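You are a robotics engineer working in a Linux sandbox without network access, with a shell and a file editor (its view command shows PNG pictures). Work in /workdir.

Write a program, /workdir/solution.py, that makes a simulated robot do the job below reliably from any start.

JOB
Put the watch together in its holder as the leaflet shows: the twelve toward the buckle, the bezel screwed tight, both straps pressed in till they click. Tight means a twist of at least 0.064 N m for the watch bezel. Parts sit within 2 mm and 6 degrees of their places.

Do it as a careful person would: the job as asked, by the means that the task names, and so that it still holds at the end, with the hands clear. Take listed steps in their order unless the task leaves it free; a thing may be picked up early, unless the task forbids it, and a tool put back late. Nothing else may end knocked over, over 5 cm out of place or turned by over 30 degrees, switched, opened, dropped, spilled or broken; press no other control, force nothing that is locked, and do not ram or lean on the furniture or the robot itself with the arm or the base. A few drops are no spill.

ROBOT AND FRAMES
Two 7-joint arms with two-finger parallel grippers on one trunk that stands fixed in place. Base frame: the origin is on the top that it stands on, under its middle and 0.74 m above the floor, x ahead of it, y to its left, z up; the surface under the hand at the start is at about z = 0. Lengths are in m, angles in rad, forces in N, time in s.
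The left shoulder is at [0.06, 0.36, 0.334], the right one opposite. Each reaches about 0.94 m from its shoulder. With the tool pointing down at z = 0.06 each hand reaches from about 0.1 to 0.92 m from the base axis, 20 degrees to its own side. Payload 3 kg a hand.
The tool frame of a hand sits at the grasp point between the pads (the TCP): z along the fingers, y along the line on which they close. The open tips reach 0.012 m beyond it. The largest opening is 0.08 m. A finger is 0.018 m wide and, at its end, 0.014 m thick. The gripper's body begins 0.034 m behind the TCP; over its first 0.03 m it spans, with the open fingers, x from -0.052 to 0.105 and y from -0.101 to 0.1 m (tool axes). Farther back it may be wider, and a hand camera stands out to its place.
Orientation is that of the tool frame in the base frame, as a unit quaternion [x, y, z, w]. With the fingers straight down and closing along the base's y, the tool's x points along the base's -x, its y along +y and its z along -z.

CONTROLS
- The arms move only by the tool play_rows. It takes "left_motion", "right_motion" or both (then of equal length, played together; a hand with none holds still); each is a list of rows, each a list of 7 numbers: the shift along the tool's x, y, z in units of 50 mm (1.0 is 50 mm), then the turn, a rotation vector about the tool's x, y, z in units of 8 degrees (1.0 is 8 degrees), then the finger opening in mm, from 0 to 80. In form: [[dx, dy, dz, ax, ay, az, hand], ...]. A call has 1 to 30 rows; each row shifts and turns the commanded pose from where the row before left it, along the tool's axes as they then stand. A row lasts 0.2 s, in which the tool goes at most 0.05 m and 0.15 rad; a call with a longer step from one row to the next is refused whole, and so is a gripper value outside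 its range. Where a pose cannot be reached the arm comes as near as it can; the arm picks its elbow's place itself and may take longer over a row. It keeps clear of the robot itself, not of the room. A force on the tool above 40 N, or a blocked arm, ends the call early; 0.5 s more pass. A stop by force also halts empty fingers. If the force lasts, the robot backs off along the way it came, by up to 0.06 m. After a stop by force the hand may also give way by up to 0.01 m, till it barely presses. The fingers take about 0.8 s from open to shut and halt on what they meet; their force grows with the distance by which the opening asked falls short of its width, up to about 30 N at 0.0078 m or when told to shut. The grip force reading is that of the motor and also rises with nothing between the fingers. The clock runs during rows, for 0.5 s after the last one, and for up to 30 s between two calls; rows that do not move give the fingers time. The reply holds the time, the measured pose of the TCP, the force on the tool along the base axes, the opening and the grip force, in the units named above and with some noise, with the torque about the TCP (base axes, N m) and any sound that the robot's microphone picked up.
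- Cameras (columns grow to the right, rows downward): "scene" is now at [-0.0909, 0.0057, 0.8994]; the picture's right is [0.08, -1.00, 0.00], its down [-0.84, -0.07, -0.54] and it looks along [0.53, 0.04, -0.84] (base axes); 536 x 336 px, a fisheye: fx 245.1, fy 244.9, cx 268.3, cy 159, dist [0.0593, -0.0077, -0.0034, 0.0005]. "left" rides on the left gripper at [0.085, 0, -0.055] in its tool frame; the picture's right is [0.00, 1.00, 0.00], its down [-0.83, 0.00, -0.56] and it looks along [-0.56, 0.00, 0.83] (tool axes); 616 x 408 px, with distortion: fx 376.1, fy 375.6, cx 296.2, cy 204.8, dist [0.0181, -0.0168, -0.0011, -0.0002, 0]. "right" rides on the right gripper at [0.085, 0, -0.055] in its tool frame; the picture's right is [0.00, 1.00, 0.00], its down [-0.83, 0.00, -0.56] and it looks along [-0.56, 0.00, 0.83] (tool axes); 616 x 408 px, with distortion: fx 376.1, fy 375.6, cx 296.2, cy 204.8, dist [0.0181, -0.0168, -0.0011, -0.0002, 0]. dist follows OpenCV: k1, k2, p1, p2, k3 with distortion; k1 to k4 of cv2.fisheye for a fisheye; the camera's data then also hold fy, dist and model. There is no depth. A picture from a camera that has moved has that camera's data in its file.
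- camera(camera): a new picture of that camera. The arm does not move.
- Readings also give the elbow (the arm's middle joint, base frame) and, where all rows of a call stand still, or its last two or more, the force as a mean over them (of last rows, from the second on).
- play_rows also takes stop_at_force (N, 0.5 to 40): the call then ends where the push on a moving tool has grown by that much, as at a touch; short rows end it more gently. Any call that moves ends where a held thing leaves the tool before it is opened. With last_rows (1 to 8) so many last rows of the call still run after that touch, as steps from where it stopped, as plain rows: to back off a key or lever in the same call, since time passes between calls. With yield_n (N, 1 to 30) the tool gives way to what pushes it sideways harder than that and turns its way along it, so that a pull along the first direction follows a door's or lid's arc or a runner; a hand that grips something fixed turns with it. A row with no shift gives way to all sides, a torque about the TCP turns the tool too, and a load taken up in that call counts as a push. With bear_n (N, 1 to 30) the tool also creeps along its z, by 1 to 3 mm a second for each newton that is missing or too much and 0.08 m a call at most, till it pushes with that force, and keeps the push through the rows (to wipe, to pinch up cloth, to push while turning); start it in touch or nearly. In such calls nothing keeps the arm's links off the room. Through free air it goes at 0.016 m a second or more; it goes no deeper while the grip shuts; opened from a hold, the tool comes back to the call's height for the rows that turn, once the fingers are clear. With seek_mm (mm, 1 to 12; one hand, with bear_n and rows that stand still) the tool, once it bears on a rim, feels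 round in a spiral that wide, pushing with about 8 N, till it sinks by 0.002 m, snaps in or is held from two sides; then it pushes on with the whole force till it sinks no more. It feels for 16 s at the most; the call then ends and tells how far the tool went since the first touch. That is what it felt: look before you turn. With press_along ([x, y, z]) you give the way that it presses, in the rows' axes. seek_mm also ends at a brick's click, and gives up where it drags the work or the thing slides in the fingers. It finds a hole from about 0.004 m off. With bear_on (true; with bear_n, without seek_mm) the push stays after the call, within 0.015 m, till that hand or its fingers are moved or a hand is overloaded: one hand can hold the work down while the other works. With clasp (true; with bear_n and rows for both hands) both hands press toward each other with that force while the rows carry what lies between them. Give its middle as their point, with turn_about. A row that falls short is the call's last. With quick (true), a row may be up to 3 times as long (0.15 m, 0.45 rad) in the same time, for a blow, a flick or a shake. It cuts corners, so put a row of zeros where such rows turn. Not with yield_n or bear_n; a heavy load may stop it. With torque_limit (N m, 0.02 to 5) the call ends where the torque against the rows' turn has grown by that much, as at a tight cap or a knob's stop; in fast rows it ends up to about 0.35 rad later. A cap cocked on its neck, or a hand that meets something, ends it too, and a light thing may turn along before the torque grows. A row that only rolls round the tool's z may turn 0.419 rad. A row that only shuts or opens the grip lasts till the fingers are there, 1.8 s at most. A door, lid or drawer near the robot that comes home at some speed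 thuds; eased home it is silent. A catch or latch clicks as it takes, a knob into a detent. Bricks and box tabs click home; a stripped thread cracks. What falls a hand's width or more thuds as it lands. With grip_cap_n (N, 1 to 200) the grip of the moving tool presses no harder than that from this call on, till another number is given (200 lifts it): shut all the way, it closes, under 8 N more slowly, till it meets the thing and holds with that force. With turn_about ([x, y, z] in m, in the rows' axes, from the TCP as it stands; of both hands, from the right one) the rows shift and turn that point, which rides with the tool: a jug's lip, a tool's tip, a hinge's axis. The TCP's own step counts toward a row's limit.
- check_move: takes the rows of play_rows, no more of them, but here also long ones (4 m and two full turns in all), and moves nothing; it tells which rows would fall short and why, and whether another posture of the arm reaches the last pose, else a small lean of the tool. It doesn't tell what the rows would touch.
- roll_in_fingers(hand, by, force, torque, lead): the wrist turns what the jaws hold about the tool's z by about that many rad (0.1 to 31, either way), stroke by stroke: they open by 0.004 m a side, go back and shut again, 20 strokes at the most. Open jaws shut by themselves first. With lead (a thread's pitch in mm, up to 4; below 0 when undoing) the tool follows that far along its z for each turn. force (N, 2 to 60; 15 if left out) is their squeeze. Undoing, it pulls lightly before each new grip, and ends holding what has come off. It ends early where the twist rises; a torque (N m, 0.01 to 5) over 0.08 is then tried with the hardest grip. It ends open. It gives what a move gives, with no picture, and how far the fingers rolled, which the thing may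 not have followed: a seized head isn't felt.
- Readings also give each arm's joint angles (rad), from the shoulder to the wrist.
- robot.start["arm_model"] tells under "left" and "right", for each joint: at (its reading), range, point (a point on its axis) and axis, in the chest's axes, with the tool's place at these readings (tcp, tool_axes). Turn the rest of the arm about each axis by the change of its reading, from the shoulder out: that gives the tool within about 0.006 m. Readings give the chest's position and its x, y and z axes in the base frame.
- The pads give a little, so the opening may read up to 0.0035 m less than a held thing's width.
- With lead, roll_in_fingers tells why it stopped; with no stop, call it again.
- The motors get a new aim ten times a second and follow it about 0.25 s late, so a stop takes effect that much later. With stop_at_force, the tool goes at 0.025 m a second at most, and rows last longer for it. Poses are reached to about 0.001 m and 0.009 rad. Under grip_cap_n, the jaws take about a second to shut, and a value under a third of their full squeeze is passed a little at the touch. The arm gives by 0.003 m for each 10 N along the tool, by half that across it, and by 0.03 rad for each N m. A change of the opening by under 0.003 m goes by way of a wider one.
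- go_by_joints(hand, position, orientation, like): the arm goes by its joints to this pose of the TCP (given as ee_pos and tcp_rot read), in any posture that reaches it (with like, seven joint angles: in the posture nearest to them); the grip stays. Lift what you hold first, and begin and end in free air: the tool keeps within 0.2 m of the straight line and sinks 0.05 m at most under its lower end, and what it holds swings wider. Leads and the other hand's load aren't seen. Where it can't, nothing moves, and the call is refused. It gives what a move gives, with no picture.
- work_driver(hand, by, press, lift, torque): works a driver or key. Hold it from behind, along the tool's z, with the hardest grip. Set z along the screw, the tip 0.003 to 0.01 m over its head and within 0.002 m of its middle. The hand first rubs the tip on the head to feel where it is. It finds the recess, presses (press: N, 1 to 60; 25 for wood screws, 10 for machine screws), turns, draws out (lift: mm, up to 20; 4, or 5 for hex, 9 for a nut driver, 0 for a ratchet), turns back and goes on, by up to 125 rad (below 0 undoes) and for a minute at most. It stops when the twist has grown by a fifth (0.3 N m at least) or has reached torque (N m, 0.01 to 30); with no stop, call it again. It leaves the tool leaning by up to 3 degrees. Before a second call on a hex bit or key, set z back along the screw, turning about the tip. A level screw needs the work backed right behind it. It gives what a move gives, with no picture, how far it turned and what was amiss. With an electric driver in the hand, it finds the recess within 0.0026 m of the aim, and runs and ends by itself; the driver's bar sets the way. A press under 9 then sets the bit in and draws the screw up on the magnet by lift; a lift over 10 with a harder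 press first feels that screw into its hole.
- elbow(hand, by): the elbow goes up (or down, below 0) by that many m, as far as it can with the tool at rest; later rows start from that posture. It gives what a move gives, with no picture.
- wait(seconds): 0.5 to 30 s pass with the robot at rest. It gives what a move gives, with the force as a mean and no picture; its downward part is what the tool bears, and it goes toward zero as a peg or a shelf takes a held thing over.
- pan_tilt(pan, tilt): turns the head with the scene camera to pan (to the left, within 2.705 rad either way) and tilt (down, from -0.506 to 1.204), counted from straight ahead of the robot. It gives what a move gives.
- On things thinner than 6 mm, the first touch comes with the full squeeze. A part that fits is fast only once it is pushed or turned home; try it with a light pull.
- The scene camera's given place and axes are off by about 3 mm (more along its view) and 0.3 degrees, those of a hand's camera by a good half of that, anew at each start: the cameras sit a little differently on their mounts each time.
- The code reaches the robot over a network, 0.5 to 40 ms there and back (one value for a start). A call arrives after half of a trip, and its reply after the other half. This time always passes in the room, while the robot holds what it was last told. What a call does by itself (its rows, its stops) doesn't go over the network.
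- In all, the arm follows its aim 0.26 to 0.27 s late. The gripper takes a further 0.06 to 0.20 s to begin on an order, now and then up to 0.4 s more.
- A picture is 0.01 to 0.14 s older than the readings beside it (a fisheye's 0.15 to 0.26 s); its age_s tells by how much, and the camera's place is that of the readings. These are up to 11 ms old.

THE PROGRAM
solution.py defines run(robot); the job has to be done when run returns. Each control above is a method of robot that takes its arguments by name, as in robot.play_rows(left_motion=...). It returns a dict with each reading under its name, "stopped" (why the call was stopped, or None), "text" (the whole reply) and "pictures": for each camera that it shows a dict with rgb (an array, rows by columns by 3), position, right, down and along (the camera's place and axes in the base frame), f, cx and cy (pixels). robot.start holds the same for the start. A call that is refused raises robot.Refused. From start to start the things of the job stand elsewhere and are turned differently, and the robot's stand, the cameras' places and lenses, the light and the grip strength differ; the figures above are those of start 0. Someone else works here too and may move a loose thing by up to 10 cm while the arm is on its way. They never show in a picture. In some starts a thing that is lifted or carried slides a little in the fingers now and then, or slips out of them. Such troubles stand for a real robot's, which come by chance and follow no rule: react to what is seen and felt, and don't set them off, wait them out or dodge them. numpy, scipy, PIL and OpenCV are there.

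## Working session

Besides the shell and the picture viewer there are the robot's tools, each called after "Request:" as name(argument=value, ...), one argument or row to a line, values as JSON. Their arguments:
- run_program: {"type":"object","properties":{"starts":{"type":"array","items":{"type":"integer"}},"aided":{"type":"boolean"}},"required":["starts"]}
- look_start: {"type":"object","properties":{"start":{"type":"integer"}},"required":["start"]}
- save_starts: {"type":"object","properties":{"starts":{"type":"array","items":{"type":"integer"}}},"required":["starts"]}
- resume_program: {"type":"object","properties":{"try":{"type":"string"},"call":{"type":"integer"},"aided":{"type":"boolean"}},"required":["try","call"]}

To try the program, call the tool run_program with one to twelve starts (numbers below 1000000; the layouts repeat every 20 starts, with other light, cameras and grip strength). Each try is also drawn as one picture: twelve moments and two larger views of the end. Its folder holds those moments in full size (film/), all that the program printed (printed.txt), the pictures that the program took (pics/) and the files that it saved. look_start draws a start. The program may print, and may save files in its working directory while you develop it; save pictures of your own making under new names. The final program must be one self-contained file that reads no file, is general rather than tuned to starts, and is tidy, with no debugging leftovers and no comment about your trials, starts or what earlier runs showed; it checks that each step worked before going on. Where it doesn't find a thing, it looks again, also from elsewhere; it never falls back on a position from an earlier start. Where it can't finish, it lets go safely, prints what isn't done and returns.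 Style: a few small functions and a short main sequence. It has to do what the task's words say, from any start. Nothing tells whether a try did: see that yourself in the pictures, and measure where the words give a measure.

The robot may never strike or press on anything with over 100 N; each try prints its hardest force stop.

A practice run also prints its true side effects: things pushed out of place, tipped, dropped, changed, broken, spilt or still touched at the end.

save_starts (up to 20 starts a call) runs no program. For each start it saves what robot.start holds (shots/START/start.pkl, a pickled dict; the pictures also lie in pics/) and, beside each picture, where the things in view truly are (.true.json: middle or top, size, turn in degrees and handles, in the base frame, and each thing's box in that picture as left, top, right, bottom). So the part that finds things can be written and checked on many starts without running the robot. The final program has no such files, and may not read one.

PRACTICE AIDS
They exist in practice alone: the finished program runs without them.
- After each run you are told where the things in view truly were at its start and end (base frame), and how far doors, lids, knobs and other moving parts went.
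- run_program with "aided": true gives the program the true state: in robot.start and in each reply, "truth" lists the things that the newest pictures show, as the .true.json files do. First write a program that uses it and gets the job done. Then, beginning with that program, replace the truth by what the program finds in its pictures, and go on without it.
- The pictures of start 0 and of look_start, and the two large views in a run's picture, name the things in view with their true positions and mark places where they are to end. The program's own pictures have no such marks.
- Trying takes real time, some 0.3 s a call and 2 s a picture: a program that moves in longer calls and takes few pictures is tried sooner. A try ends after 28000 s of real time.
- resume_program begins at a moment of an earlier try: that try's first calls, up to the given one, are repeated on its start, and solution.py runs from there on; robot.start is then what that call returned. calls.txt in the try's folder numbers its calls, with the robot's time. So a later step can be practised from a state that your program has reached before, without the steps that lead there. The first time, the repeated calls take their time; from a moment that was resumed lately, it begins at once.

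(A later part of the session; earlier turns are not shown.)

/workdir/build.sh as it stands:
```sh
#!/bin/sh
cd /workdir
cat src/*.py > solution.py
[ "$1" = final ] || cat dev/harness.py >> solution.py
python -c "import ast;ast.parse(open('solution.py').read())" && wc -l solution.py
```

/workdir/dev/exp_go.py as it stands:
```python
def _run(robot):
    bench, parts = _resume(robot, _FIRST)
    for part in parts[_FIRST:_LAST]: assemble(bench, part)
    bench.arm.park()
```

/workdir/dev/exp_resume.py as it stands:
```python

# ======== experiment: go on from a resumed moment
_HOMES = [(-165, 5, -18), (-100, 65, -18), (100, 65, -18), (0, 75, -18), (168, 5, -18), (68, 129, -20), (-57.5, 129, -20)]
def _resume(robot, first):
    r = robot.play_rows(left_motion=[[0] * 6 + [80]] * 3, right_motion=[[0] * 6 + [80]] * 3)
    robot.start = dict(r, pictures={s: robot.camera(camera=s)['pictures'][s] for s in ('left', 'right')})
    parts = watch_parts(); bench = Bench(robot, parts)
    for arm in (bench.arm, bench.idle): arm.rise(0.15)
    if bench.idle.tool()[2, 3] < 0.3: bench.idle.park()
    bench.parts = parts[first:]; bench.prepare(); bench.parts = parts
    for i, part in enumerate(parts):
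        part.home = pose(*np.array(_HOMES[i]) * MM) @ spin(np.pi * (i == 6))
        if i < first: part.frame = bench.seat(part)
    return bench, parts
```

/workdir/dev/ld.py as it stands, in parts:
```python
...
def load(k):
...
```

View /workdir/runs/079_start414/film.png

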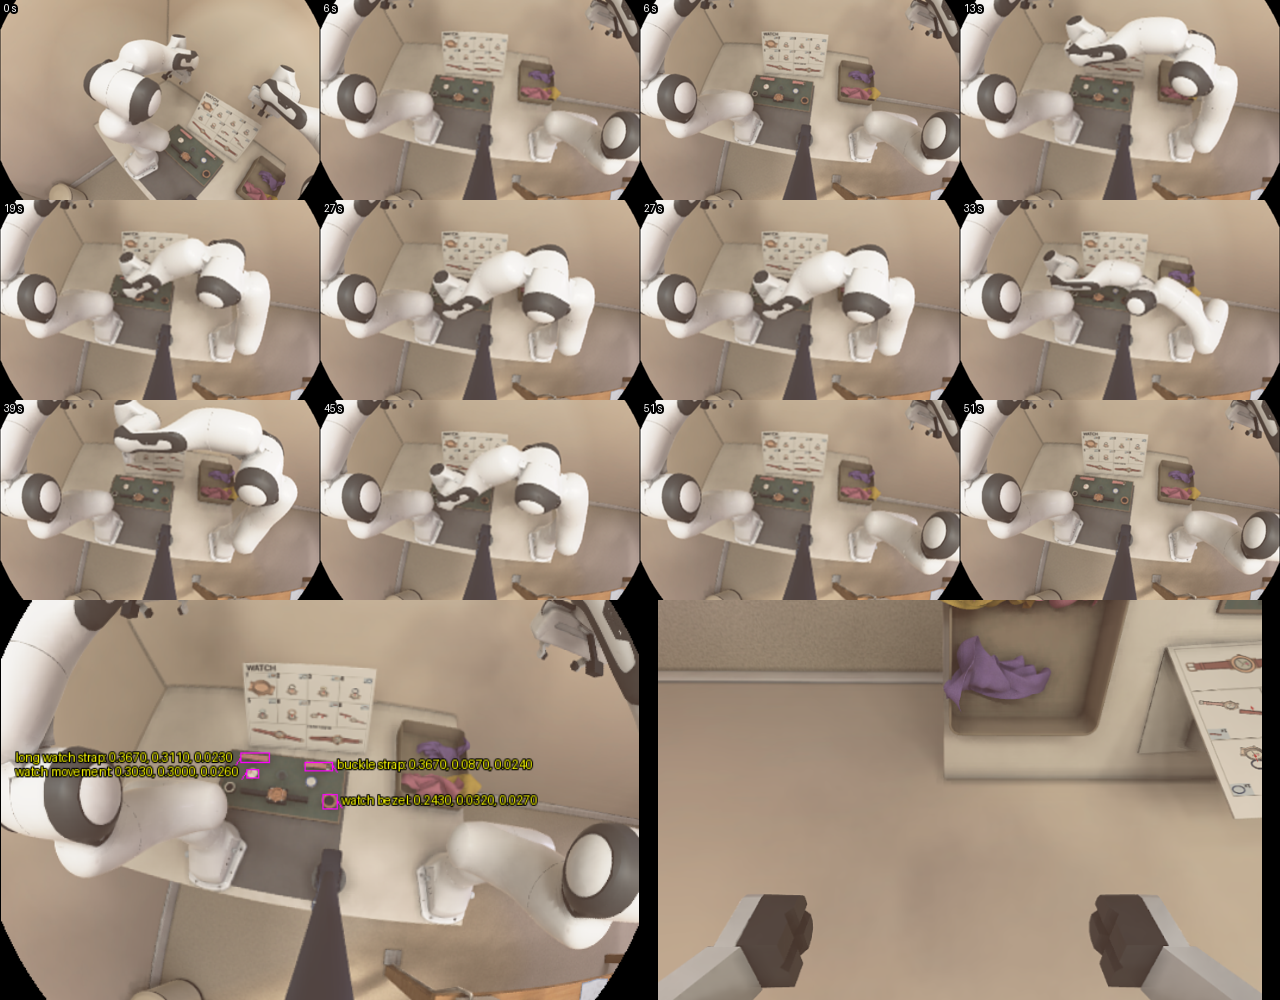

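View /workdir/runs/079_start522/film.png

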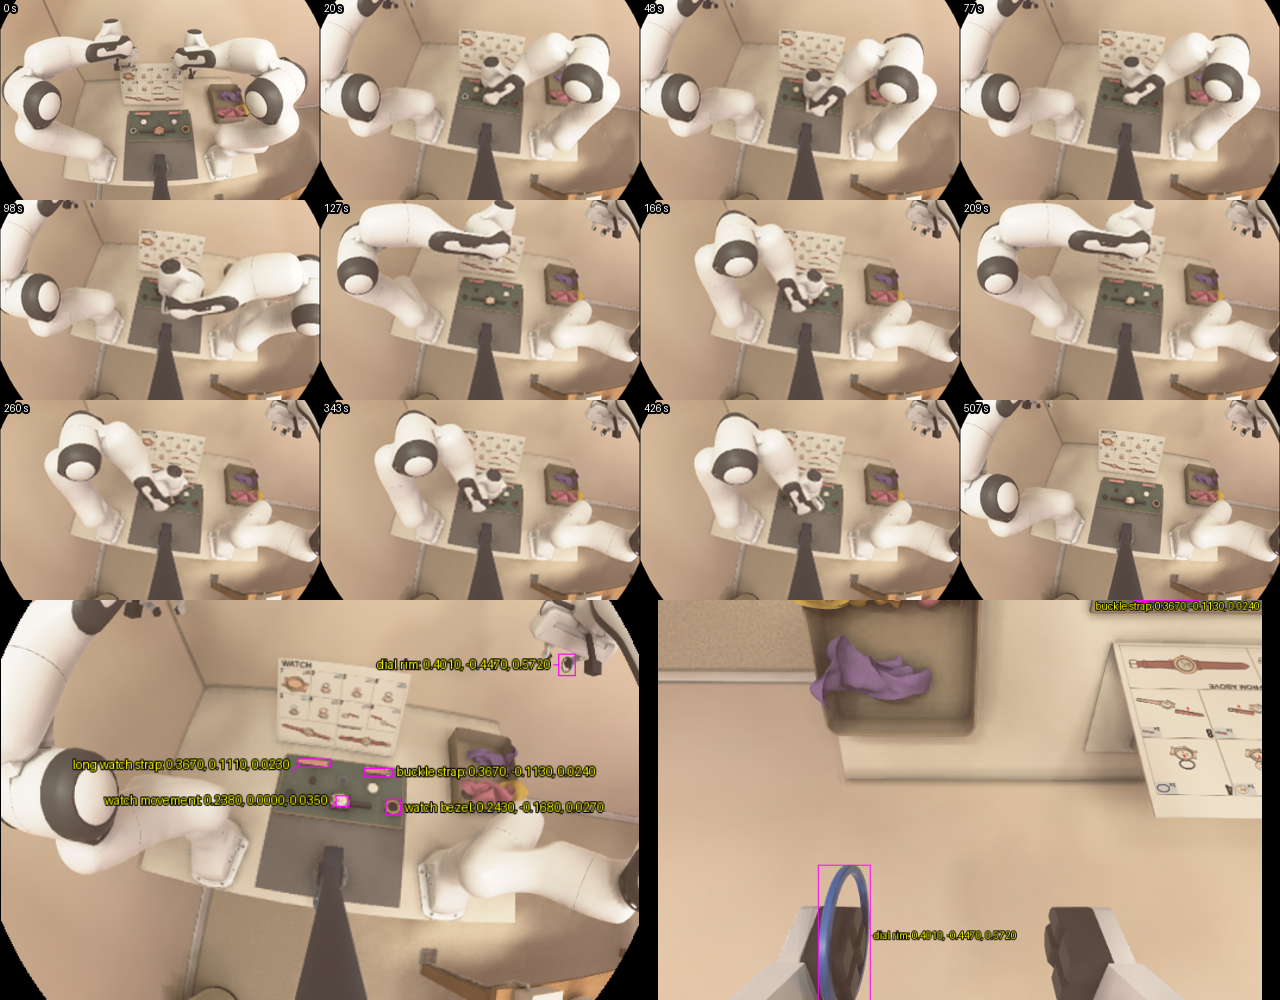

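View /workdir/runs/079_start535/film.png

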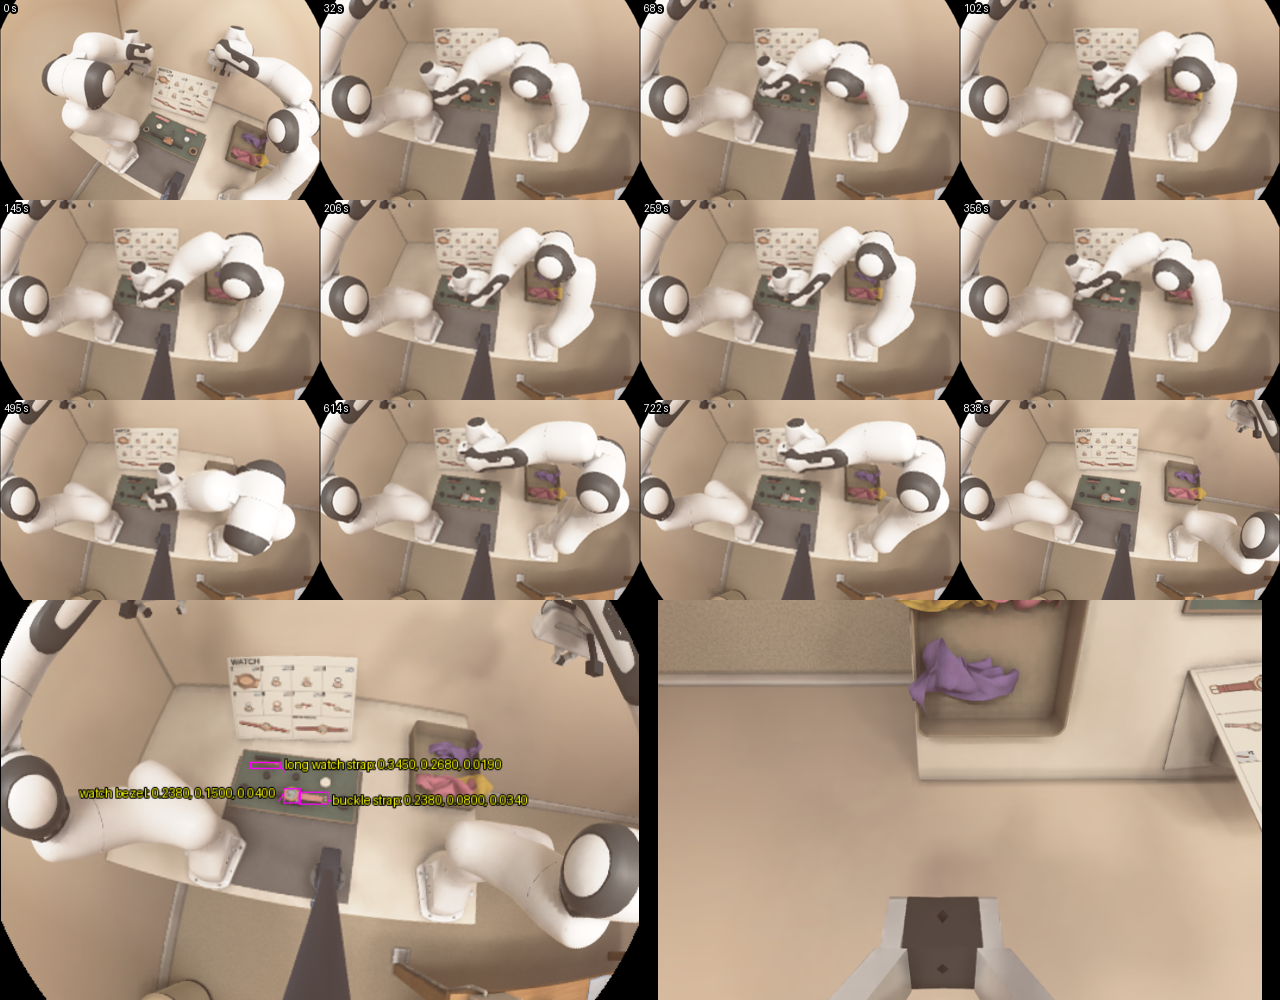

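```bash
cd /workdir; ls src; cat dev/harness.py; cat dev/ld.py; cat dev/go.sh; ls runs | awk -F_start '{ if ($2%20==14) print $0}'
```

```text
a_head.py
b_parts.py
c_view.py
d_arm.py
e_bench.py
f_steps.py
g_main.py


# ======== development harness
import pickle as _pickle, time as _time, sys as _sys, re as _re
_KNOWN = _re.compile(r'(t|left_.*?|right_.*?|chest .*?|head pan, tilt|.* joints allow .*?):')
np.set_printoptions(suppress=True, linewidth=220, precision=1, sign=' ')
_LOG = open('log.txt', 'w'); _SHOTS = []; _ST = dict(n=0, truth={}, truth_now={}, t=0, pics=0)
def _log(*a): print(f"[{_ST['n']:3d} {_ST['t']:4.0f}s]", *a, file=_LOG, flush=True)
def _desc(f):
    t, y = split(f if f[2, 2] > 0 else f @ FLIP); return np.r_[place(f) * 1000, t[:2] / DEG, y / DEG]
class _Spy:
    def __init__(s, r): s._r = r; s.start = r.start; s.Refused = r.Refused
    def __getattr__(s, k):
        def call(**kw):
            _ST['n'] += 1
            out = getattr(s._r, k)(**kw)
            _ST['t'] = out.get('t', _ST['t'])
            extra = [l for l in str(out.get('text')).split('\n') if l and not l.startswith('stops so far') and not (l.startswith('hardest press') and _ST.get('hard') == l or l.startswith('hardest press') and _ST.update(hard=l)) and not _KNOWN.match(l)]
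            if extra and k not in ('check_move', 'camera') and not out.get('stopped') or 'limit' in str(out.get('stopped')): _log('    TEXT', k, out.get('stopped'), extra)
            if k == 'check_move' and 'every row is in reach' not in out['text']: _log('    CHECK', [a for a in kw], out['text'][:300])
            if out.get('stopped') or out.get('heard') or _ST.get('torque'):
                _ST['torque'] = 'torque grew' in (out.get('stopped') or '')
                side = 'left' if 'left_motion' in kw or kw.get('hand') == 'left' else 'right'
                _log('   ', k, (out.get('stopped') or '').replace('the force on the tool changed by as much as was asked', 'TOUCH').split(';')[0][:90], 'HEARD', out.get('heard'), np.array(out[side + '_ee_pos']) * 1000, out[side + '_force'], out[side + '_ft_torque'], out[side + '_opening'], np.array(out[side + '_joint angles']))
            for t in out.get('truth') or []:
                if 'size' in t and 'leaflet' not in t['name']:
                    v = np.r_[np.array(t['centre']) * 1000, t['yaw'], t['tilt']]
                    _ST['truth_now'][t['name']] = v
                    if t['name'] not in _ST['truth'] or np.abs(v - _ST['truth'][t['name']]).max() > 1.1:
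                        if t['name'] in _ST['truth']: _log('        truth', t['name'], v)
                        _ST['truth'][t['name']] = v
            return out
        return call
def _name(E): return next((k for k, v in globals().items() if v is E and k.isupper()), '?')
_fit = fit
def fit(edges, views, guess, spread, pivot=None, **kw):
    f, q = _fit(edges, views, guess, spread, pivot, **kw)
    if 'count' not in kw:
        d = inverse(guess) @ f
        hand = pivot is not None and edges is not OPEN_PADS
        _log('  fit', _name(edges), 'IN HAND' if hand else _desc(f), f'q={q:.2f}', 'moved', (place(f) - place(guess)) * 1000,
             (guess[:3, :3] @ Rotation.from_matrix(d[:3, :3]).as_rotvec()) / DEG, f'q0={score(edges, views, guess[None])[0]:.2f}')
        _SHOTS.append(dict(fit=_name(edges), views=[v.picture.get('_id') for v in views], guess=guess, frame=f, hand=hand, q=q, n=_ST['n']))
    return f, q
_look = Arm.look
def _look2(self):
    v = _look(self); v.picture['_id'] = len(_SHOTS)
    p = dict(v.picture); p['rgb'] = cv2.imencode('.png', p['rgb'])[1]
    _SHOTS.append(dict(pic=p, load=self.load and self.load.name, held=self.load and self.load.held, truth=dict(_ST['truth_now']), tool=self.tool(), mount=self.mount, opening=self.read('opening'), side=self.side, n=_ST['n']))
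    return v
Arm.look = _look2
def _wrap(owner, name):
    f = owner[name] if isinstance(owner, dict) else getattr(owner, name)
    def g(*a, **k):
        n0 = _ST['n']
        if name not in ('settle', 'feel', 'grip'): _log('>', name, *[x.name for x in a if isinstance(x, Thing)])
        r = f(*a, **k)
        if name in ('settle', 'feel'): _log('   ', name, a[0].side, _ST['n'] - n0, 'calls, err', place(inverse(a[1]) @ a[0].tool()) * 1000, 'at', _desc(a[0].tool()), r or '')
        elif name == 'grip': _log('    grip', a[1], a[0].read('opening'), a[0].read('finger_force'), a[0].read('force'), a[0].read('ft_torque'), a[0].side, np.array(a[0].read('joint angles')))
        elif name in ('come', 'present'): _log('   ', a[0].side, np.array(a[0].read('joint angles')))
        elif isinstance(r, (bool, np.bool_)): _log('<', name, r)
        elif name == 'way_out': _log('<', name, *[place(x)[:2] * 1000 for x in r[::2]])
        elif name == 'search': _log('<', name, *[_desc(x) for x in r[:2]])
        return r
    if isinstance(owner, dict): owner[name] = g
    else: setattr(owner, name, g)
for _n in ('settle', 'feel', 'grip', 'come', 'present'): _wrap(Arm, _n)
for _n in ('survey', 'search'): _wrap(Bench, _n)
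for _n in ('pick_up', 'drop_in', 'nudge', 'looks_seated', 'feels_seated', 'screw_on', 'tighten', 'press_in', 'is_clicked', 'lay_down', 'coax', 'lay_out', 'drag', 'lay_flat', 'way_out', 'turn_over', 'take_over', 'topple', 'shove', 'straighten'): _wrap(globals(), _n)
_run = run
def run(robot):
    t0 = _time.time()
    try: _run(_Spy(robot))
    finally:
        _pickle.dump(_SHOTS, open('shots.pkl', 'wb'))
        print('last seen', *[f'{k}: {v}' for k, v in _ST['truth_now'].items()], sep='\n   ', file=_LOG, flush=True)
        print('calls', _ST['n'], 'robot s', round(_ST['t']), 'real s', round(_time.time() - t0))
import sys, pickle, glob, time
exec(''.join(open(f'/workdir/src/{n}.py').read() for n in ('a_head','b_parts','c_view')))
np.set_printoptions(suppress=True, linewidth=200, precision=2)
STARTS = (20,24,34,43,51,66,79,90)
OFF = dict(case=(-0.05,0,.041),spacer=(-0.045,0.165,.0275),movement=(.015,.1,.028),glass=(.025,0,.025),rim=(.015,-.1,.025),bezel=(-.045,-.168,.0305),buckle=(0.079,-0.113,0.024),long=(0.079,0.111,0.024))
def _hide(self, tool, opening):
    f = FINGER_HULL + [0, opening / 2, 0]
    self.clear = self.without(carried(f, tool)).without(carried(f * [1, -1, 1], tool)).clear
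View.hide_fingers = _hide
def calib(s):
    v = View(s['pic'])
    seen, sc = fit(OPEN_PADS, [v], s['tool'], within(2.5, 0.2), rounds=40)
    return inverse(seen) @ v.frame, sc
def load(k):
    S = pickle.load(open(f'/workdir/runs/022_start{k}/data.pkl','rb'))
    mv=[t for t in [x for x in S if x['tag']=='survey'][0]['truth'] if t['name']=='watch movement'][0]['centre']
    B=np.array([round((mv[0]-0.0155)/0.0125)*0.0125+0.0005,mv[1]-0.1,0])
    M = {s['side']: calib(s)[0] for s in S if s['tag']=='start'}
    for s in S:
        if s['side']!='scene':
            s['view'] = View(s['pic']); s['view'].frame = s['tool'] @ M[s['side']]; s['view'].hide_fingers(s['tool'], s['opening'])
    return S, B
def u8(a): return np.clip(np.nan_to_num(a),0,255).astype(np.uint8)
def show(tiles, cols, name='/workdir/pics/z.png'):
    tiles = [u8(t) for t in tiles]
    while len(tiles)%cols: tiles.append(np.zeros_like(tiles[0]))
    cv2.imwrite(name, np.vstack([np.hstack(tiles[i:i+cols]) for i in range(0,len(tiles),cols)])[:,:,::-1])
def top(v, frame, half, res):
    hx, hy = np.broadcast_to(half, 2)
    X, Y = np.meshgrid(np.arange(-hx, hx+res/2, res), -np.arange(-hy, hy+res/2, res))
    P = np.stack([X,Y,0*X],-1) @ frame[:3,:3].T + place(frame)
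    return cv2.remap(v.picture['rgb'], v.pixels(P), None, cv2.INTER_CUBIC)
def draw(v, edges, frame, half=100, zoom=1.5):
    cam = place(inverse(frame) @ v.frame); P = edges[:,:3]-np.outer((np.sum((cam-edges[:,:3])*edges[:,3:6],1)>0)*edges[:,6], UP)
    uv = v.pixels(P @ frame[:3,:3].T + place(frame)); c = (uv.max(0)+uv.min(0))/2
    A = np.array([[zoom,0,half*zoom-zoom*c[0]],[0,zoom,half*zoom-zoom*c[1]]])
    im = cv2.warpAffine(v.picture['rgb']*(0.6+0.4*v.clear[...,None]), A, (int(2*half*zoom),)*2, flags=cv2.INTER_CUBIC); im = u8(im*1.2).copy()
    for q in uv: cv2.circle(im, tuple(np.round((A@[*q,1])*16).astype(int)), 12, (0,255,255), -1, cv2.LINE_AA, 4)
    return im
def desc(f, ref=np.zeros(3)):
    t, y = split(f); return np.r_[(place(f)-ref)*1000, t[:2]/DEG, y/DEG]
_M8 = None
def old(f):
    global _M8
    if _M8 is None:
        s = pickle.load(open('/workdir/shots/8/start.pkl','rb'))
        _M8 = calib(dict(pic=s['pictures']['right'], tool=pose(*s['right_ee_pos'],turn=Rotation.from_quat(s['right_tcp_rot']).as_rotvec())))[0]
    S = pickle.load(open(f'/workdir/runs/{f}.pkl','rb'))
    for s in S:
        s['tool'] = pose(*s['pos'],turn=Rotation.from_quat(s['quat']).as_rotvec())
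        s['view'] = View(s['pic']); s['view'].frame = s['tool'] @ _M8; s['view'].hide_fingers(s['tool'], s['opening'])
    return S
TRUE = dict(case=(-0.05,0,.041,-90),spacer=(-0.045,0.165,.023,0),movement=(.015,.1,.023,-115),rim=(.015,-.1,.023,0),bezel=(-.045,-.168,.023,0),buckle=(0.079,-0.068,0.021,-90),long=(0.079,0.0575,0.021,90),glass=(.025,0,.023,0))
def truef(B,tag): t=TRUE[tag]; return pose(*(B+t[:3]))@spin(t[3]*DEG)
EDG = dict(case=CASE,spacer=SPACER,movement=DIAL,rim=RIM,bezel=BEZEL,buckle=BUCKLE_STRAP,long=LONG_STRAP,glass=GLASS)
ORI = ('case','movement','buckle','long')
def shots(run):
    S = pickle.load(open(f'/workdir/runs/{run}/shots.pkl','rb'))
    for s in S:
        if 'pic' in s:
            p = dict(s['pic']); p['rgb'] = cv2.imdecode(p['rgb'], 1); s['pic'] = p
    def view(i):
        s = S[i]
        if 'view' not in s:
            v = View(s['pic']); v.frame = s['tool'] @ s['mount']; v.hide_fingers(s['tool'], s['opening']); s['view'] = v
        return s['view']
    return S, view
def samples(kind, tag, name='set.pkl', _c={}):
    if name not in _c: _c[name] = pickle.load(open('/workdir/dev/'+name,'rb'))
    out=[]
    for o in _c[name]:
        if o[0]==kind and o[1]==tag:
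            V=[]
            for p,f,tool,op in o[2]:
                p=dict(p); p['rgb']=cv2.imdecode(p['rgb'],1); v=View(p); v.frame=f; v.hide_fingers(tool,op); V.append(v)
            out.append((V,o[3],o[4]))
    return out
#!/bin/sh
cd /workdir; ./build.sh; (cat dev/exp_resume.py; echo "_FIRST, _LAST = $1, $2"; cat dev/exp_go.py) >> solution.py
022_start34
037_start14
043_start54
044_start54
045_start54
046_start54
047_start54
047_start74
048_start74
051_start74
052_start74
057_start94
058_start94
059_start94
061_start214
062_start234
071_start254
073_start314
074_start214
075_start214
076_start214
076_start334
079_start414
```

```bash
cd /workdir; ls runs/079_start414/pics runs/079_start522/pics runs/079_start535/pics | grep -v json | tr '\n' ' '; echo; sed -n 60,135p runs/079_start522/calls.txt | tr '\n' ';'; echo; sed -n 255,440p runs/079_start535/calls.txt | tr '\n' ';'; nproc
```

```text
runs/079_start414/pics: 000_left.png 000_right.png 000_scene.png 005_scene.png 010_right.png 012_right.png 016_right.png 018_right.png 036_right.png 043_right.png 045_right.png  runs/079_start522/pics: 000_left.png 000_right.png 000_scene.png 006_scene.png 011_right.png 013_right.png 017_right.png 019_right.png 023_right.png 025_right.png 028_right.png 036_right.png 046_right.png 048_right.png 052_right.png 054_right.png 057_right.png 066_right.png 077_right.png 079_right.png 082_right.png 085_right.png 088_right.png 098_right.png 100_right.png 105_right.png 107_right.png 111_right.png 113_right.png 117_right.png 119_right.png 128_left.png 130_left.png 134_left.png 136_left.png 140_left.png 142_left.png 159_left.png 162_left.png 166_left.png 168_left.png 175_right.png 178_right.png 185_left.png 187_left.png 190_left.png 193_left.png 196_left.png 198_left.png 221_left.png 223_left.png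 227_left.png 229_left.png 236_right.png 238_right.png 245_left.png 247_left.png 251_left.png 253_left.png 256_left.png 258_left.png 283_left.png 285_left.png 289_left.png 292_left.png 298_right.png 300_right.png 304_right.png 306_right.png 313_left.png 315_left.png 319_left.png 321_left.png 324_left.png 326_left.png 344_left.png 346_left.png 351_left.png 353_left.png 359_right.png 361_right.png 365_right.png 367_right.png 374_left.png 376_left.png 379_left.png 381_left.png  runs/079_start535/pics: 000_left.png 000_right.png 000_scene.png 006_scene.png 011_right.png 013_right.png 017_right.png 019_right.png 029_right.png 031_right.png 038_right.png 046_right.png 057_right.png 060_right.png 063_right.png 065_right.png 069_right.png 077_right.png 087_right.png 089_right.png 093_right.png 095_right.png 098_right.png 107_right.png 118_right.png 120_right.png 123_right.png 125_right.png 129_right.png 138_right.png 148_right.png 151_right.png 160_right.png 162_right.png 165_right.png 175_right.png 241_right.png 243_right.png 247_right.png 249_right.png 252_right.png 267_right.png 269_right.png 272_right.png 274_right.png 278_right.png 295_right.png 297_right.png 300_right.png 302_right.png 305_right.png 319_right.png 321_right.png 324_right.png 326_right.png 329_right.png 331_right.png 335_right.png 337_right.png 341_right.png 343_right.png 346_right.png 348_right.png 351_right.png 354_right.png 358_right.png 360_right.png 363_right.png 365_right.png 368_right.png 371_right.png 377_right.png 379_right.png 383_right.png 385_right.png 395_right.png 397_right.png 401_right.png 403_right.png 407_right.png 409_right.png 418_right.png 420_right.png 423_right.png 425_right.png 428_right.png 430_right.png 433_right.png 435_right.png 438_right.png 440_right.png 445_right.png 447_right.png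 450_right.png 452_right.png 455_right.png 457_right.png 460_right.png 462_right.png 466_right.png 468_right.png 472_right.png 474_right.png 477_right.png 479_right.png 489_right.png 491_right.png 498_right.png 500_right.png 504_right.png 506_right.png 509_right.png 511_right.png 514_right.png 516_right.png 521_right.png 523_right.png 526_right.png 528_right.png 532_right.png 534_right.png 537_right.png 539_right.png 543_right.png 545_right.png 549_right.png 551_right.png 554_right.png 556_right.png 559_right.png 561_right.png 564_right.png 566_right.png 570_right.png 573_right.png 583_right.png 585_right.png 588_right.png 590_right.png 593_right.png 595_right.png 599_right.png 601_right.png 605_right.png 607_right.png 610_right.png 612_right.png 615_right.png 617_right.png 621_right.png 623_right.png 626_right.png 628_right.png 632_right.png 634_right.png 640_right.png 642_right.png 645_right.png 647_right.png 651_right.png 653_right.png 656_right.png 658_right.png 661_right.png 663_right.png 667_right.png 670_right.png 679_right.png 681_right.png 684_right.png 686_right.png 689_right.png 691_right.png 694_right.png 696_right.png 699_right.png 702_right.png 706_right.png 708_right.png 711_right.png 713_right.png 716_right.png 718_right.png 722_right.png 724_right.png 727_right.png 729_right.png 734_right.png 736_right.png 739_right.png 741_right.png 747_right.png 749_right.png 753_right.png 755_right.png 758_right.png 760_right.png 763_right.png 765_right.png 
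60 73.6 s play_rows;61 74.7 s play_rows;62 75.7 s play_rows;63 75.7 s check_move;64 76.9 s play_rows;65 76.9 s camera;66 78.3 s play_rows;67 78.3 s camera;68 78.6 s check_move;69 80.3 s play_rows;70 80.4 s camera;71 82.0 s play_rows;72 82.0 s camera;73 82.3 s check_move;74 84.0 s play_rows;75 84.0 s camera;76 87.8 s play_rows;77 89.6 s play_rows;78 90.5 s play_rows;79 91.9 s play_rows;80 92.8 s play_rows;81 92.9 s check_move;82 94.4 s play_rows;83 94.5 s camera;84 95.8 s play_rows;85 95.9 s camera;86 98.5 s play_rows;87 98.5 s check_move;88 102.0 s play_rows;89 102.1 s camera;90 103.5 s play_rows;91 103.5 s camera;92 106.4 s check_move;93 108.6 s play_rows;94 108.6 s camera;95 110.0 s play_rows;96 110.0 s camera;97 112.9 s check_move;98 116.5 s play_rows;99 116.5 s camera;100 117.9 s play_rows;101 117.9 s camera;102 120.5 s play_rows;103 122.2 s play_rows;104 124.1 s go_by_joints;105 127.2 s go_by_joints;106 127.2 s check_move;107 130.7 s play_rows;108 130.8 s camera;109 132.3 s play_rows;110 132.3 s camera;111 135.5 s check_move;112 137.6 s play_rows;113 137.7 s camera;114 139.2 s play_rows;115 139.2 s camera;116 142.3 s check_move;117 145.9 s play_rows;118 145.9 s camera;119 147.3 s play_rows;120 147.3 s camera;121 149.8 s play_rows;122 151.1 s play_rows;123 153.3 s play_rows;124 156.4 s play_rows;125 157.4 s play_rows;126 158.7 s play_rows;127 162.5 s play_rows;128 164.1 s play_rows;129 166.2 s play_rows;130 169.2 s play_rows;131 170.1 s play_rows;132 171.5 s play_rows;133 171.5 s check_move;134 173.7 s play_rows;135 173.7 s camera;
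255 321.2 s play_rows;256 321.3 s check_move;257 322.6 s play_rows;258 322.6 s camera;259 324.0 s play_rows;260 324.0 s camera;261 324.2 s check_move;262 326.1 s play_rows;263 326.1 s camera;264 327.5 s play_rows;265 327.5 s camera;266 327.7 s check_move;267 329.0 s play_rows;268 329.0 s camera;269 332.8 s play_rows;270 333.8 s play_rows;271 334.7 s play_rows;272 336.3 s play_rows;273 337.8 s play_rows;274 339.2 s play_rows;275 339.2 s check_move;276 341.2 s play_rows;277 342.3 s play_rows;278 343.3 s play_rows;279 343.3 s check_move;280 344.4 s play_rows;281 344.4 s camera;282 345.8 s play_rows;283 345.8 s camera;284 346.0 s check_move;285 347.8 s play_rows;286 347.8 s camera;287 349.1 s play_rows;288 349.1 s camera;289 350.7 s check_move;290 352.2 s play_rows;291 352.3 s camera;292 353.6 s play_rows;293 353.6 s camera;294 355.6 s check_move;295 357.0 s play_rows;296 357.0 s camera;297 358.4 s play_rows;298 358.4 s camera;299 361.0 s play_rows;300 361.0 s check_move;301 364.6 s play_rows;302 364.6 s camera;303 365.9 s play_rows;304 365.9 s camera;305 367.2 s check_move;306 370.8 s play_rows;307 370.8 s camera;308 372.1 s play_rows;309 372.1 s camera;310 372.4 s check_move;311 373.9 s play_rows;312 373.9 s camera;313 375.3 s play_rows;314 375.3 s camera;315 379.7 s play_rows;316 379.7 s check_move;317 383.2 s play_rows;318 383.3 s camera;319 384.6 s play_rows;320 384.6 s camera;321 387.3 s check_move;322 388.7 s play_rows;323 388.7 s camera;324 390.1 s play_rows;325 390.1 s camera;326 391.3 s check_move;327 394.8 s play_rows;328 394.8 s camera;329 396.2 s play_rows;330 396.2 s camera;331 396.5 s check_move;332 397.8 s go_by_joints;333 397.9 s check_move;334 397.9 s check_move;335 399.2 s play_rows;336 399.2 s camera;337 400.6 s play_rows;338 400.6 s camera;339 404.9 s play_rows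;340 405.0 s check_move;341 408.5 s play_rows;342 408.5 s camera;343 409.9 s play_rows;344 409.9 s camera;345 411.2 s check_move;346 412.3 s go_by_joints;347 412.3 s check_move;348 412.3 s check_move;349 412.3 s check_move;350 412.3 s check_move;351 412.3 s check_move;352 412.4 s check_move;353 414.7 s play_rows;354 414.8 s camera;355 416.1 s play_rows;356 416.1 s camera;357 416.4 s check_move;358 418.5 s play_rows;359 418.6 s camera;360 419.9 s play_rows;361 419.9 s camera;362 424.3 s play_rows;363 424.3 s check_move;364 427.9 s play_rows;365 427.9 s camera;366 429.4 s play_rows;367 429.5 s camera;368 431.5 s check_move;369 437.5 s play_rows;370 443.8 s play_rows;371 445.4 s play_rows;372 446.3 s play_rows;373 446.4 s check_move;374 449.7 s play_rows;375 449.7 s camera;376 451.1 s play_rows;377 451.1 s camera;378 451.3 s check_move;379 453.2 s play_rows;380 453.3 s camera;381 454.6 s play_rows;382 454.6 s camera;383 456.3 s check_move;384 457.6 s play_rows;385 457.7 s camera;386 459.0 s play_rows;387 459.0 s camera;388 459.3 s check_move;389 460.7 s play_rows;390 460.7 s camera;391 462.0 s play_rows;392 462.1 s camera;393 464.2 s check_move;394 465.6 s play_rows;395 465.6 s camera;396 466.9 s play_rows;397 467.0 s camera;398 469.5 s play_rows;399 469.5 s check_move;400 473.1 s play_rows;401 473.1 s camera;402 474.5 s play_rows;403 474.5 s camera;404 477.5 s check_move;405 479.7 s play_rows;406 479.7 s camera;407 481.2 s play_rows;408 481.2 s camera;409 484.1 s check_move;410 485.5 s play_rows;411 485.6 s camera;412 486.9 s play_rows;413 486.9 s camera;414 488.2 s check_move;415 491.8 s play_rows;416 491.8 s camera;417 493.4 s play_rows;418 493.4 s camera;419 493.7 s check_move;420 495.4 s play_rows;421 495.4 s camera;422 496.8 s play_rows;423 496.8 s camera;424 501.2 s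 play_rows;425 501.2 s check_move;426 504.7 s play_rows;427 504.8 s camera;428 506.3 s play_rows;429 506.3 s camera;430 507.6 s check_move;431 511.2 s play_rows;432 511.2 s camera;433 513.9 s play_rows;434 513.9 s camera;435 514.1 s check_move;436 514.9 s go_by_joints;437 515.0 s check_move;438 515.0 s check_move;439 515.0 s check_move;440 515.0 s check_move;2
```

```bash
cd /workdir; ./build.sh; cat > dev/mont.py <<'E'
import sys,cv2,glob,json,numpy as np
r=sys.argv[1]; T=[]
for n in sys.argv[2:]:
    p=glob.glob(f'/workdir/runs/{r}/pics/{int(n):03d}_*t.png')[0]; im=cv2.imread(p); d=json.load(open(p[:-4]+'.json'))
    cv2.putText(im,f"{n} {np.round(d['position'],3)}",(5,18),0,0.55,(0,255,255),1); T.append(im)
while len(T)%3: T.append(0*T[0])
cv2.imwrite(f'/workdir/pics/m_{r[-3:]}.png',np.vstack([np.hstack(T[i:i+3]) for i in range(0,len(T),3)]))
E
python dev/mont.py 079_start414 10 12 16 36 43 45; python dev/mont.py 079_start522 82 85 88 98 100 105; python dev/mont.py 079_start535 324 329 335 346 351 354 445 447 765; cat dev/exp_resume.py dev/exp_go.py; sed -n 1,40p runs/076_start334/log.txt | cut -c1-330
```

```text
1298 solution.py

# ======== experiment: go on from a resumed moment
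_HOMES = [(-165, 5, -18), (-100, 65, -18), (100, 65, -18), (0, 75, -18), (168, 5, -18), (68, 129, -20), (-57.5, 129, -20)]
def _resume(robot, first):
    r = robot.play_rows(left_motion=[[0] * 6 + [80]] * 3, right_motion=[[0] * 6 + [80]] * 3)
    robot.start = dict(r, pictures={s: robot.camera(camera=s)['pictures'][s] for s in ('left', 'right')})
    parts = watch_parts(); bench = Bench(robot, parts)
    for arm in (bench.arm, bench.idle): arm.rise(0.15)
    if bench.idle.tool()[2, 3] < 0.3: bench.idle.park()
    bench.parts = parts[first:]; bench.prepare(); bench.parts = parts
    for i, part in enumerate(parts):
        part.home = pose(*np.array(_HOMES[i]) * MM) @ spin(np.pi * (i == 6))
        if i < first: part.frame = bench.seat(part)
    return bench, parts
def _run(robot):
    bench, parts = _resume(robot, _FIRST)
    for part in parts[_FIRST:_LAST]: assemble(bench, part)
    bench.arm.park()
[  0    0s]   fit OPEN_PADS [482.4  35.  309.1  -0.1  -0.    0.1] q=0.97 moved [-1.4 -0.7 -1.5] [-0.1 -0.   0.1] q0=0.39
[  0    0s]   fit OPEN_PADS [403.6 560.2 373.4  -0.    0.    0. ] q=0.97 moved [-2.3  0.7  5.2] [-0.  0.  0.] q0=0.12
[  4    5s] > come
[  5    8s]     right [ 1.1  0.3 -0.   1.7  0.   1.2 -0.5]
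[  5    8s] > survey
[ 10   14s] > search case
[ 10   14s] < search [237.6 200.1  41.6   0.4   1.3 -90.2] [ 242.    27.6   36.3    7.6   -9.3 -127.8]
[ 15   20s]   fit CASE [238.3 199.8  40.9   0.    0.  -89.9] q=0.95 moved [ 0.7 -0.3 -0.7] [ 0.   0.   0.3] q0=0.75
[ 15   20s] > search spacer ring
[ 15   20s] < search [241.8 365.2  23.    0.4   0.3 -89.9] [237.9 368.6  17.9   2.5   0.3 -89.9]
[ 15   20s] > search movement
[ 15   20s] < search [ 302.2  300.4   22.8    0.4    2.1 -114.1] [241.1 364.6  22.1   0.1   1.8  -0.9]
[ 15   20s] > search dial rim
[ 15   20s] < search [302.6 100.4  23.5  -1.3   1.9 -89.9]
[ 15   20s] > search bezel
[ 15   20s] < search [243.1  32.9  23.6   0.5   1.5 -89.9] [241.2  31.2  20.9  -0.2   1.9 -89.9]
[ 15   20s] > search buckle strap
[ 15   20s] < search [366.5 133.   21.1  -0.5   1.2 -89.9] [365.7 132.2  17.5  -2.2   1.8 -89.6]
[ 15   20s] > search long strap
[ 15   20s] < search [ 366.3  257.5   20.9    1.8    1.5   89.6] [ 366.7  256.7   22.5    4.2    0.2   88.9]
[ 15   20s] > search glass
[ 15   20s] < search [312.8 200.1  23.1   0.2   4.  -89.9] [216.7 209.1  -0.8   1.1  -4.6 -89.9]
[ 16   20s]     CHECK ['right_motion'] right hand would fall short: row 1, 2, 3 (row 1: the arm would meet the other arm; short by 0.074 m and 0.0 rad; no clear posture reaches the last pose from here)
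[ 18   29s]     CHECK ['right_motion'] right hand would fall short: row 1, 2, 3 (row 1: the arm would meet the other arm; short by 0.083 m and 0.0 rad; no clear posture reaches the last pose from here)
[ 19   29s]     CHECK ['right_motion'] right hand would fall short: row 1, 2, 3 (row 1: the arm would meet the robot's body; short by 0.072 m and 0.0 rad; no clear posture reaches the last pose from here)
[ 20   29s]     CHECK ['right_motion'] right hand would fall short: row 3 (row 3: the arm would meet the robot's body; short by 0.01 m and 0.0 rad; no clear posture reaches the last pose from here; it does with the tool turned by [0.192, 0.192, 0.0] rad about the base axes)
[ 21   29s]     CHECK ['right_motion'] right hand would fall short: row 1, 2, 3 (row 1: the arm would meet the robot's body; short by 0.058 m and 0.227 rad; no clear posture reaches the last pose from here)
[ 22   29s]     CHECK ['right_motion'] right hand would fall short: row 1, 2, 3 (row 1: the arm would meet the robot's body; short by 0.046 m and 0.175 rad; no clear posture reaches the last pose from here; it does with the tool turned by [0.192, -0.192, 0.0] rad about the base axes)
[ 23   29s]     CHECK ['right_motion'] right hand would fall short: row 2 (row 2: the arm is stretched; short by 0.014 m and 0.052 rad; another posture of the arm reaches the last pose)
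[ 24   29s]     CHECK ['right_motion'] right hand would fall short: row 1, 2, 3 (row 1: the arm would meet the other arm; short by 0.063 m and 0.297 rad; no clear posture reaches the last pose from here; it does with the tool turned by [0.367, 0.367, 0.0] rad about the base axes)
[ 25   29s]     CHECK ['right_motion'] right hand would fall short: row 1, 2, 3 (row 1: the arm would meet the other arm; short by 0.072 m and 0.314 rad; no clear posture reaches the last pose from here; it does with the tool turned by [0.367, 0.367, 0.0] rad about the base axes)
[ 26   29s]     CHECK ['right_motion'] right hand would fall short: row 1, 2, 3 (row 1: the arm would meet the other arm; short by 0.08 m and 0.297 rad; another posture of the arm reaches the last pose)
[ 27   29s]     CHECK ['right_motion'] right hand would fall short: row 2, 3, 4 (row 2: the arm would meet the robot's body; short by 0.066 m and 0.524 rad; another posture of the arm reaches the last pose)
[ 32   35s]   fit SPACER [242.5 365.1  22.5   0.2   0.8 -89.9] q=1.00 moved [ 0.7 -0.1 -0.4] [-0.2  0.5  0. ] q0=0.96
[ 32   35s] > pick_up spacer ring
[ 33   35s]     CHECK ['right_motion'] right hand would fall short: row 3, 4, 5, 6, 7, 8, 9 (row 3: the arm would meet the robot's body; short by 0.012 m and 0.471 rad; another posture of the arm reaches the last pose)
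[ 35   36s]     CHECK ['right_motion'] right hand would fall short: row 3, 4, 5, 6, 7, 8, 9 (row 3: the arm would meet the robot's body; short by 0.012 m and 0.471 rad; another posture of the arm reaches the last pose)
[ 36   36s]     CHECK ['right_motion'] right hand would fall short: row 2, 3, 4 (row 2: the arm would meet the robot's body; short by 0.005 m and 0.122 rad; another posture of the arm reaches the last pose)
[ 37   36s]     CHECK ['right_motion'] right hand would fall short: row 2, 3, 4, 5, 6, 7, 8, 9 (row 2: the arm would meet the robot's body; short by 0.001 m and 0.07 rad; another posture of the arm reaches the last pose)
[ 40   39s]   fit SPACER [242.7 365.4  22.5   0.2   0.8 -89.9] q=1.00 moved [ 0.3  0.3 -0. ] [-0. -0.  0.] q0=1.00
```

Request:
run_program(
  starts=[414],
  aided=true,
)

```text
start 414: the program ran to its end; ended at 437 s after 375 calls; force stops 0; side effects: none; picture: runs/080_start414/film.png
truly, at the start (base frame, m): watch movement middle [0.303, 0.3, 0.026], turned -115.0 degrees; watch bezel middle [0.243, 0.032, 0.027], turned -90.0 degrees; buckle strap middle [0.367, 0.087, 0.024], turned -90.0 degrees; long watch strap middle [0.367, 0.311, 0.023], turned -90.0 degrees; watch leaflet middle [0.53, 0.145, 0.133], turned -86.0 degrees
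truly, at the end (base frame, m): watch bezel middle [0.238, 0.201, 0.04], turned -91.0 degrees; buckle strap middle [0.237, 0.131, 0.034], turned -91.0 degrees; long watch strap middle [0.239, 0.279, 0.033], turned -91.0 degrees
The watch is together.
calls 375 robot s 437 real s 567
```

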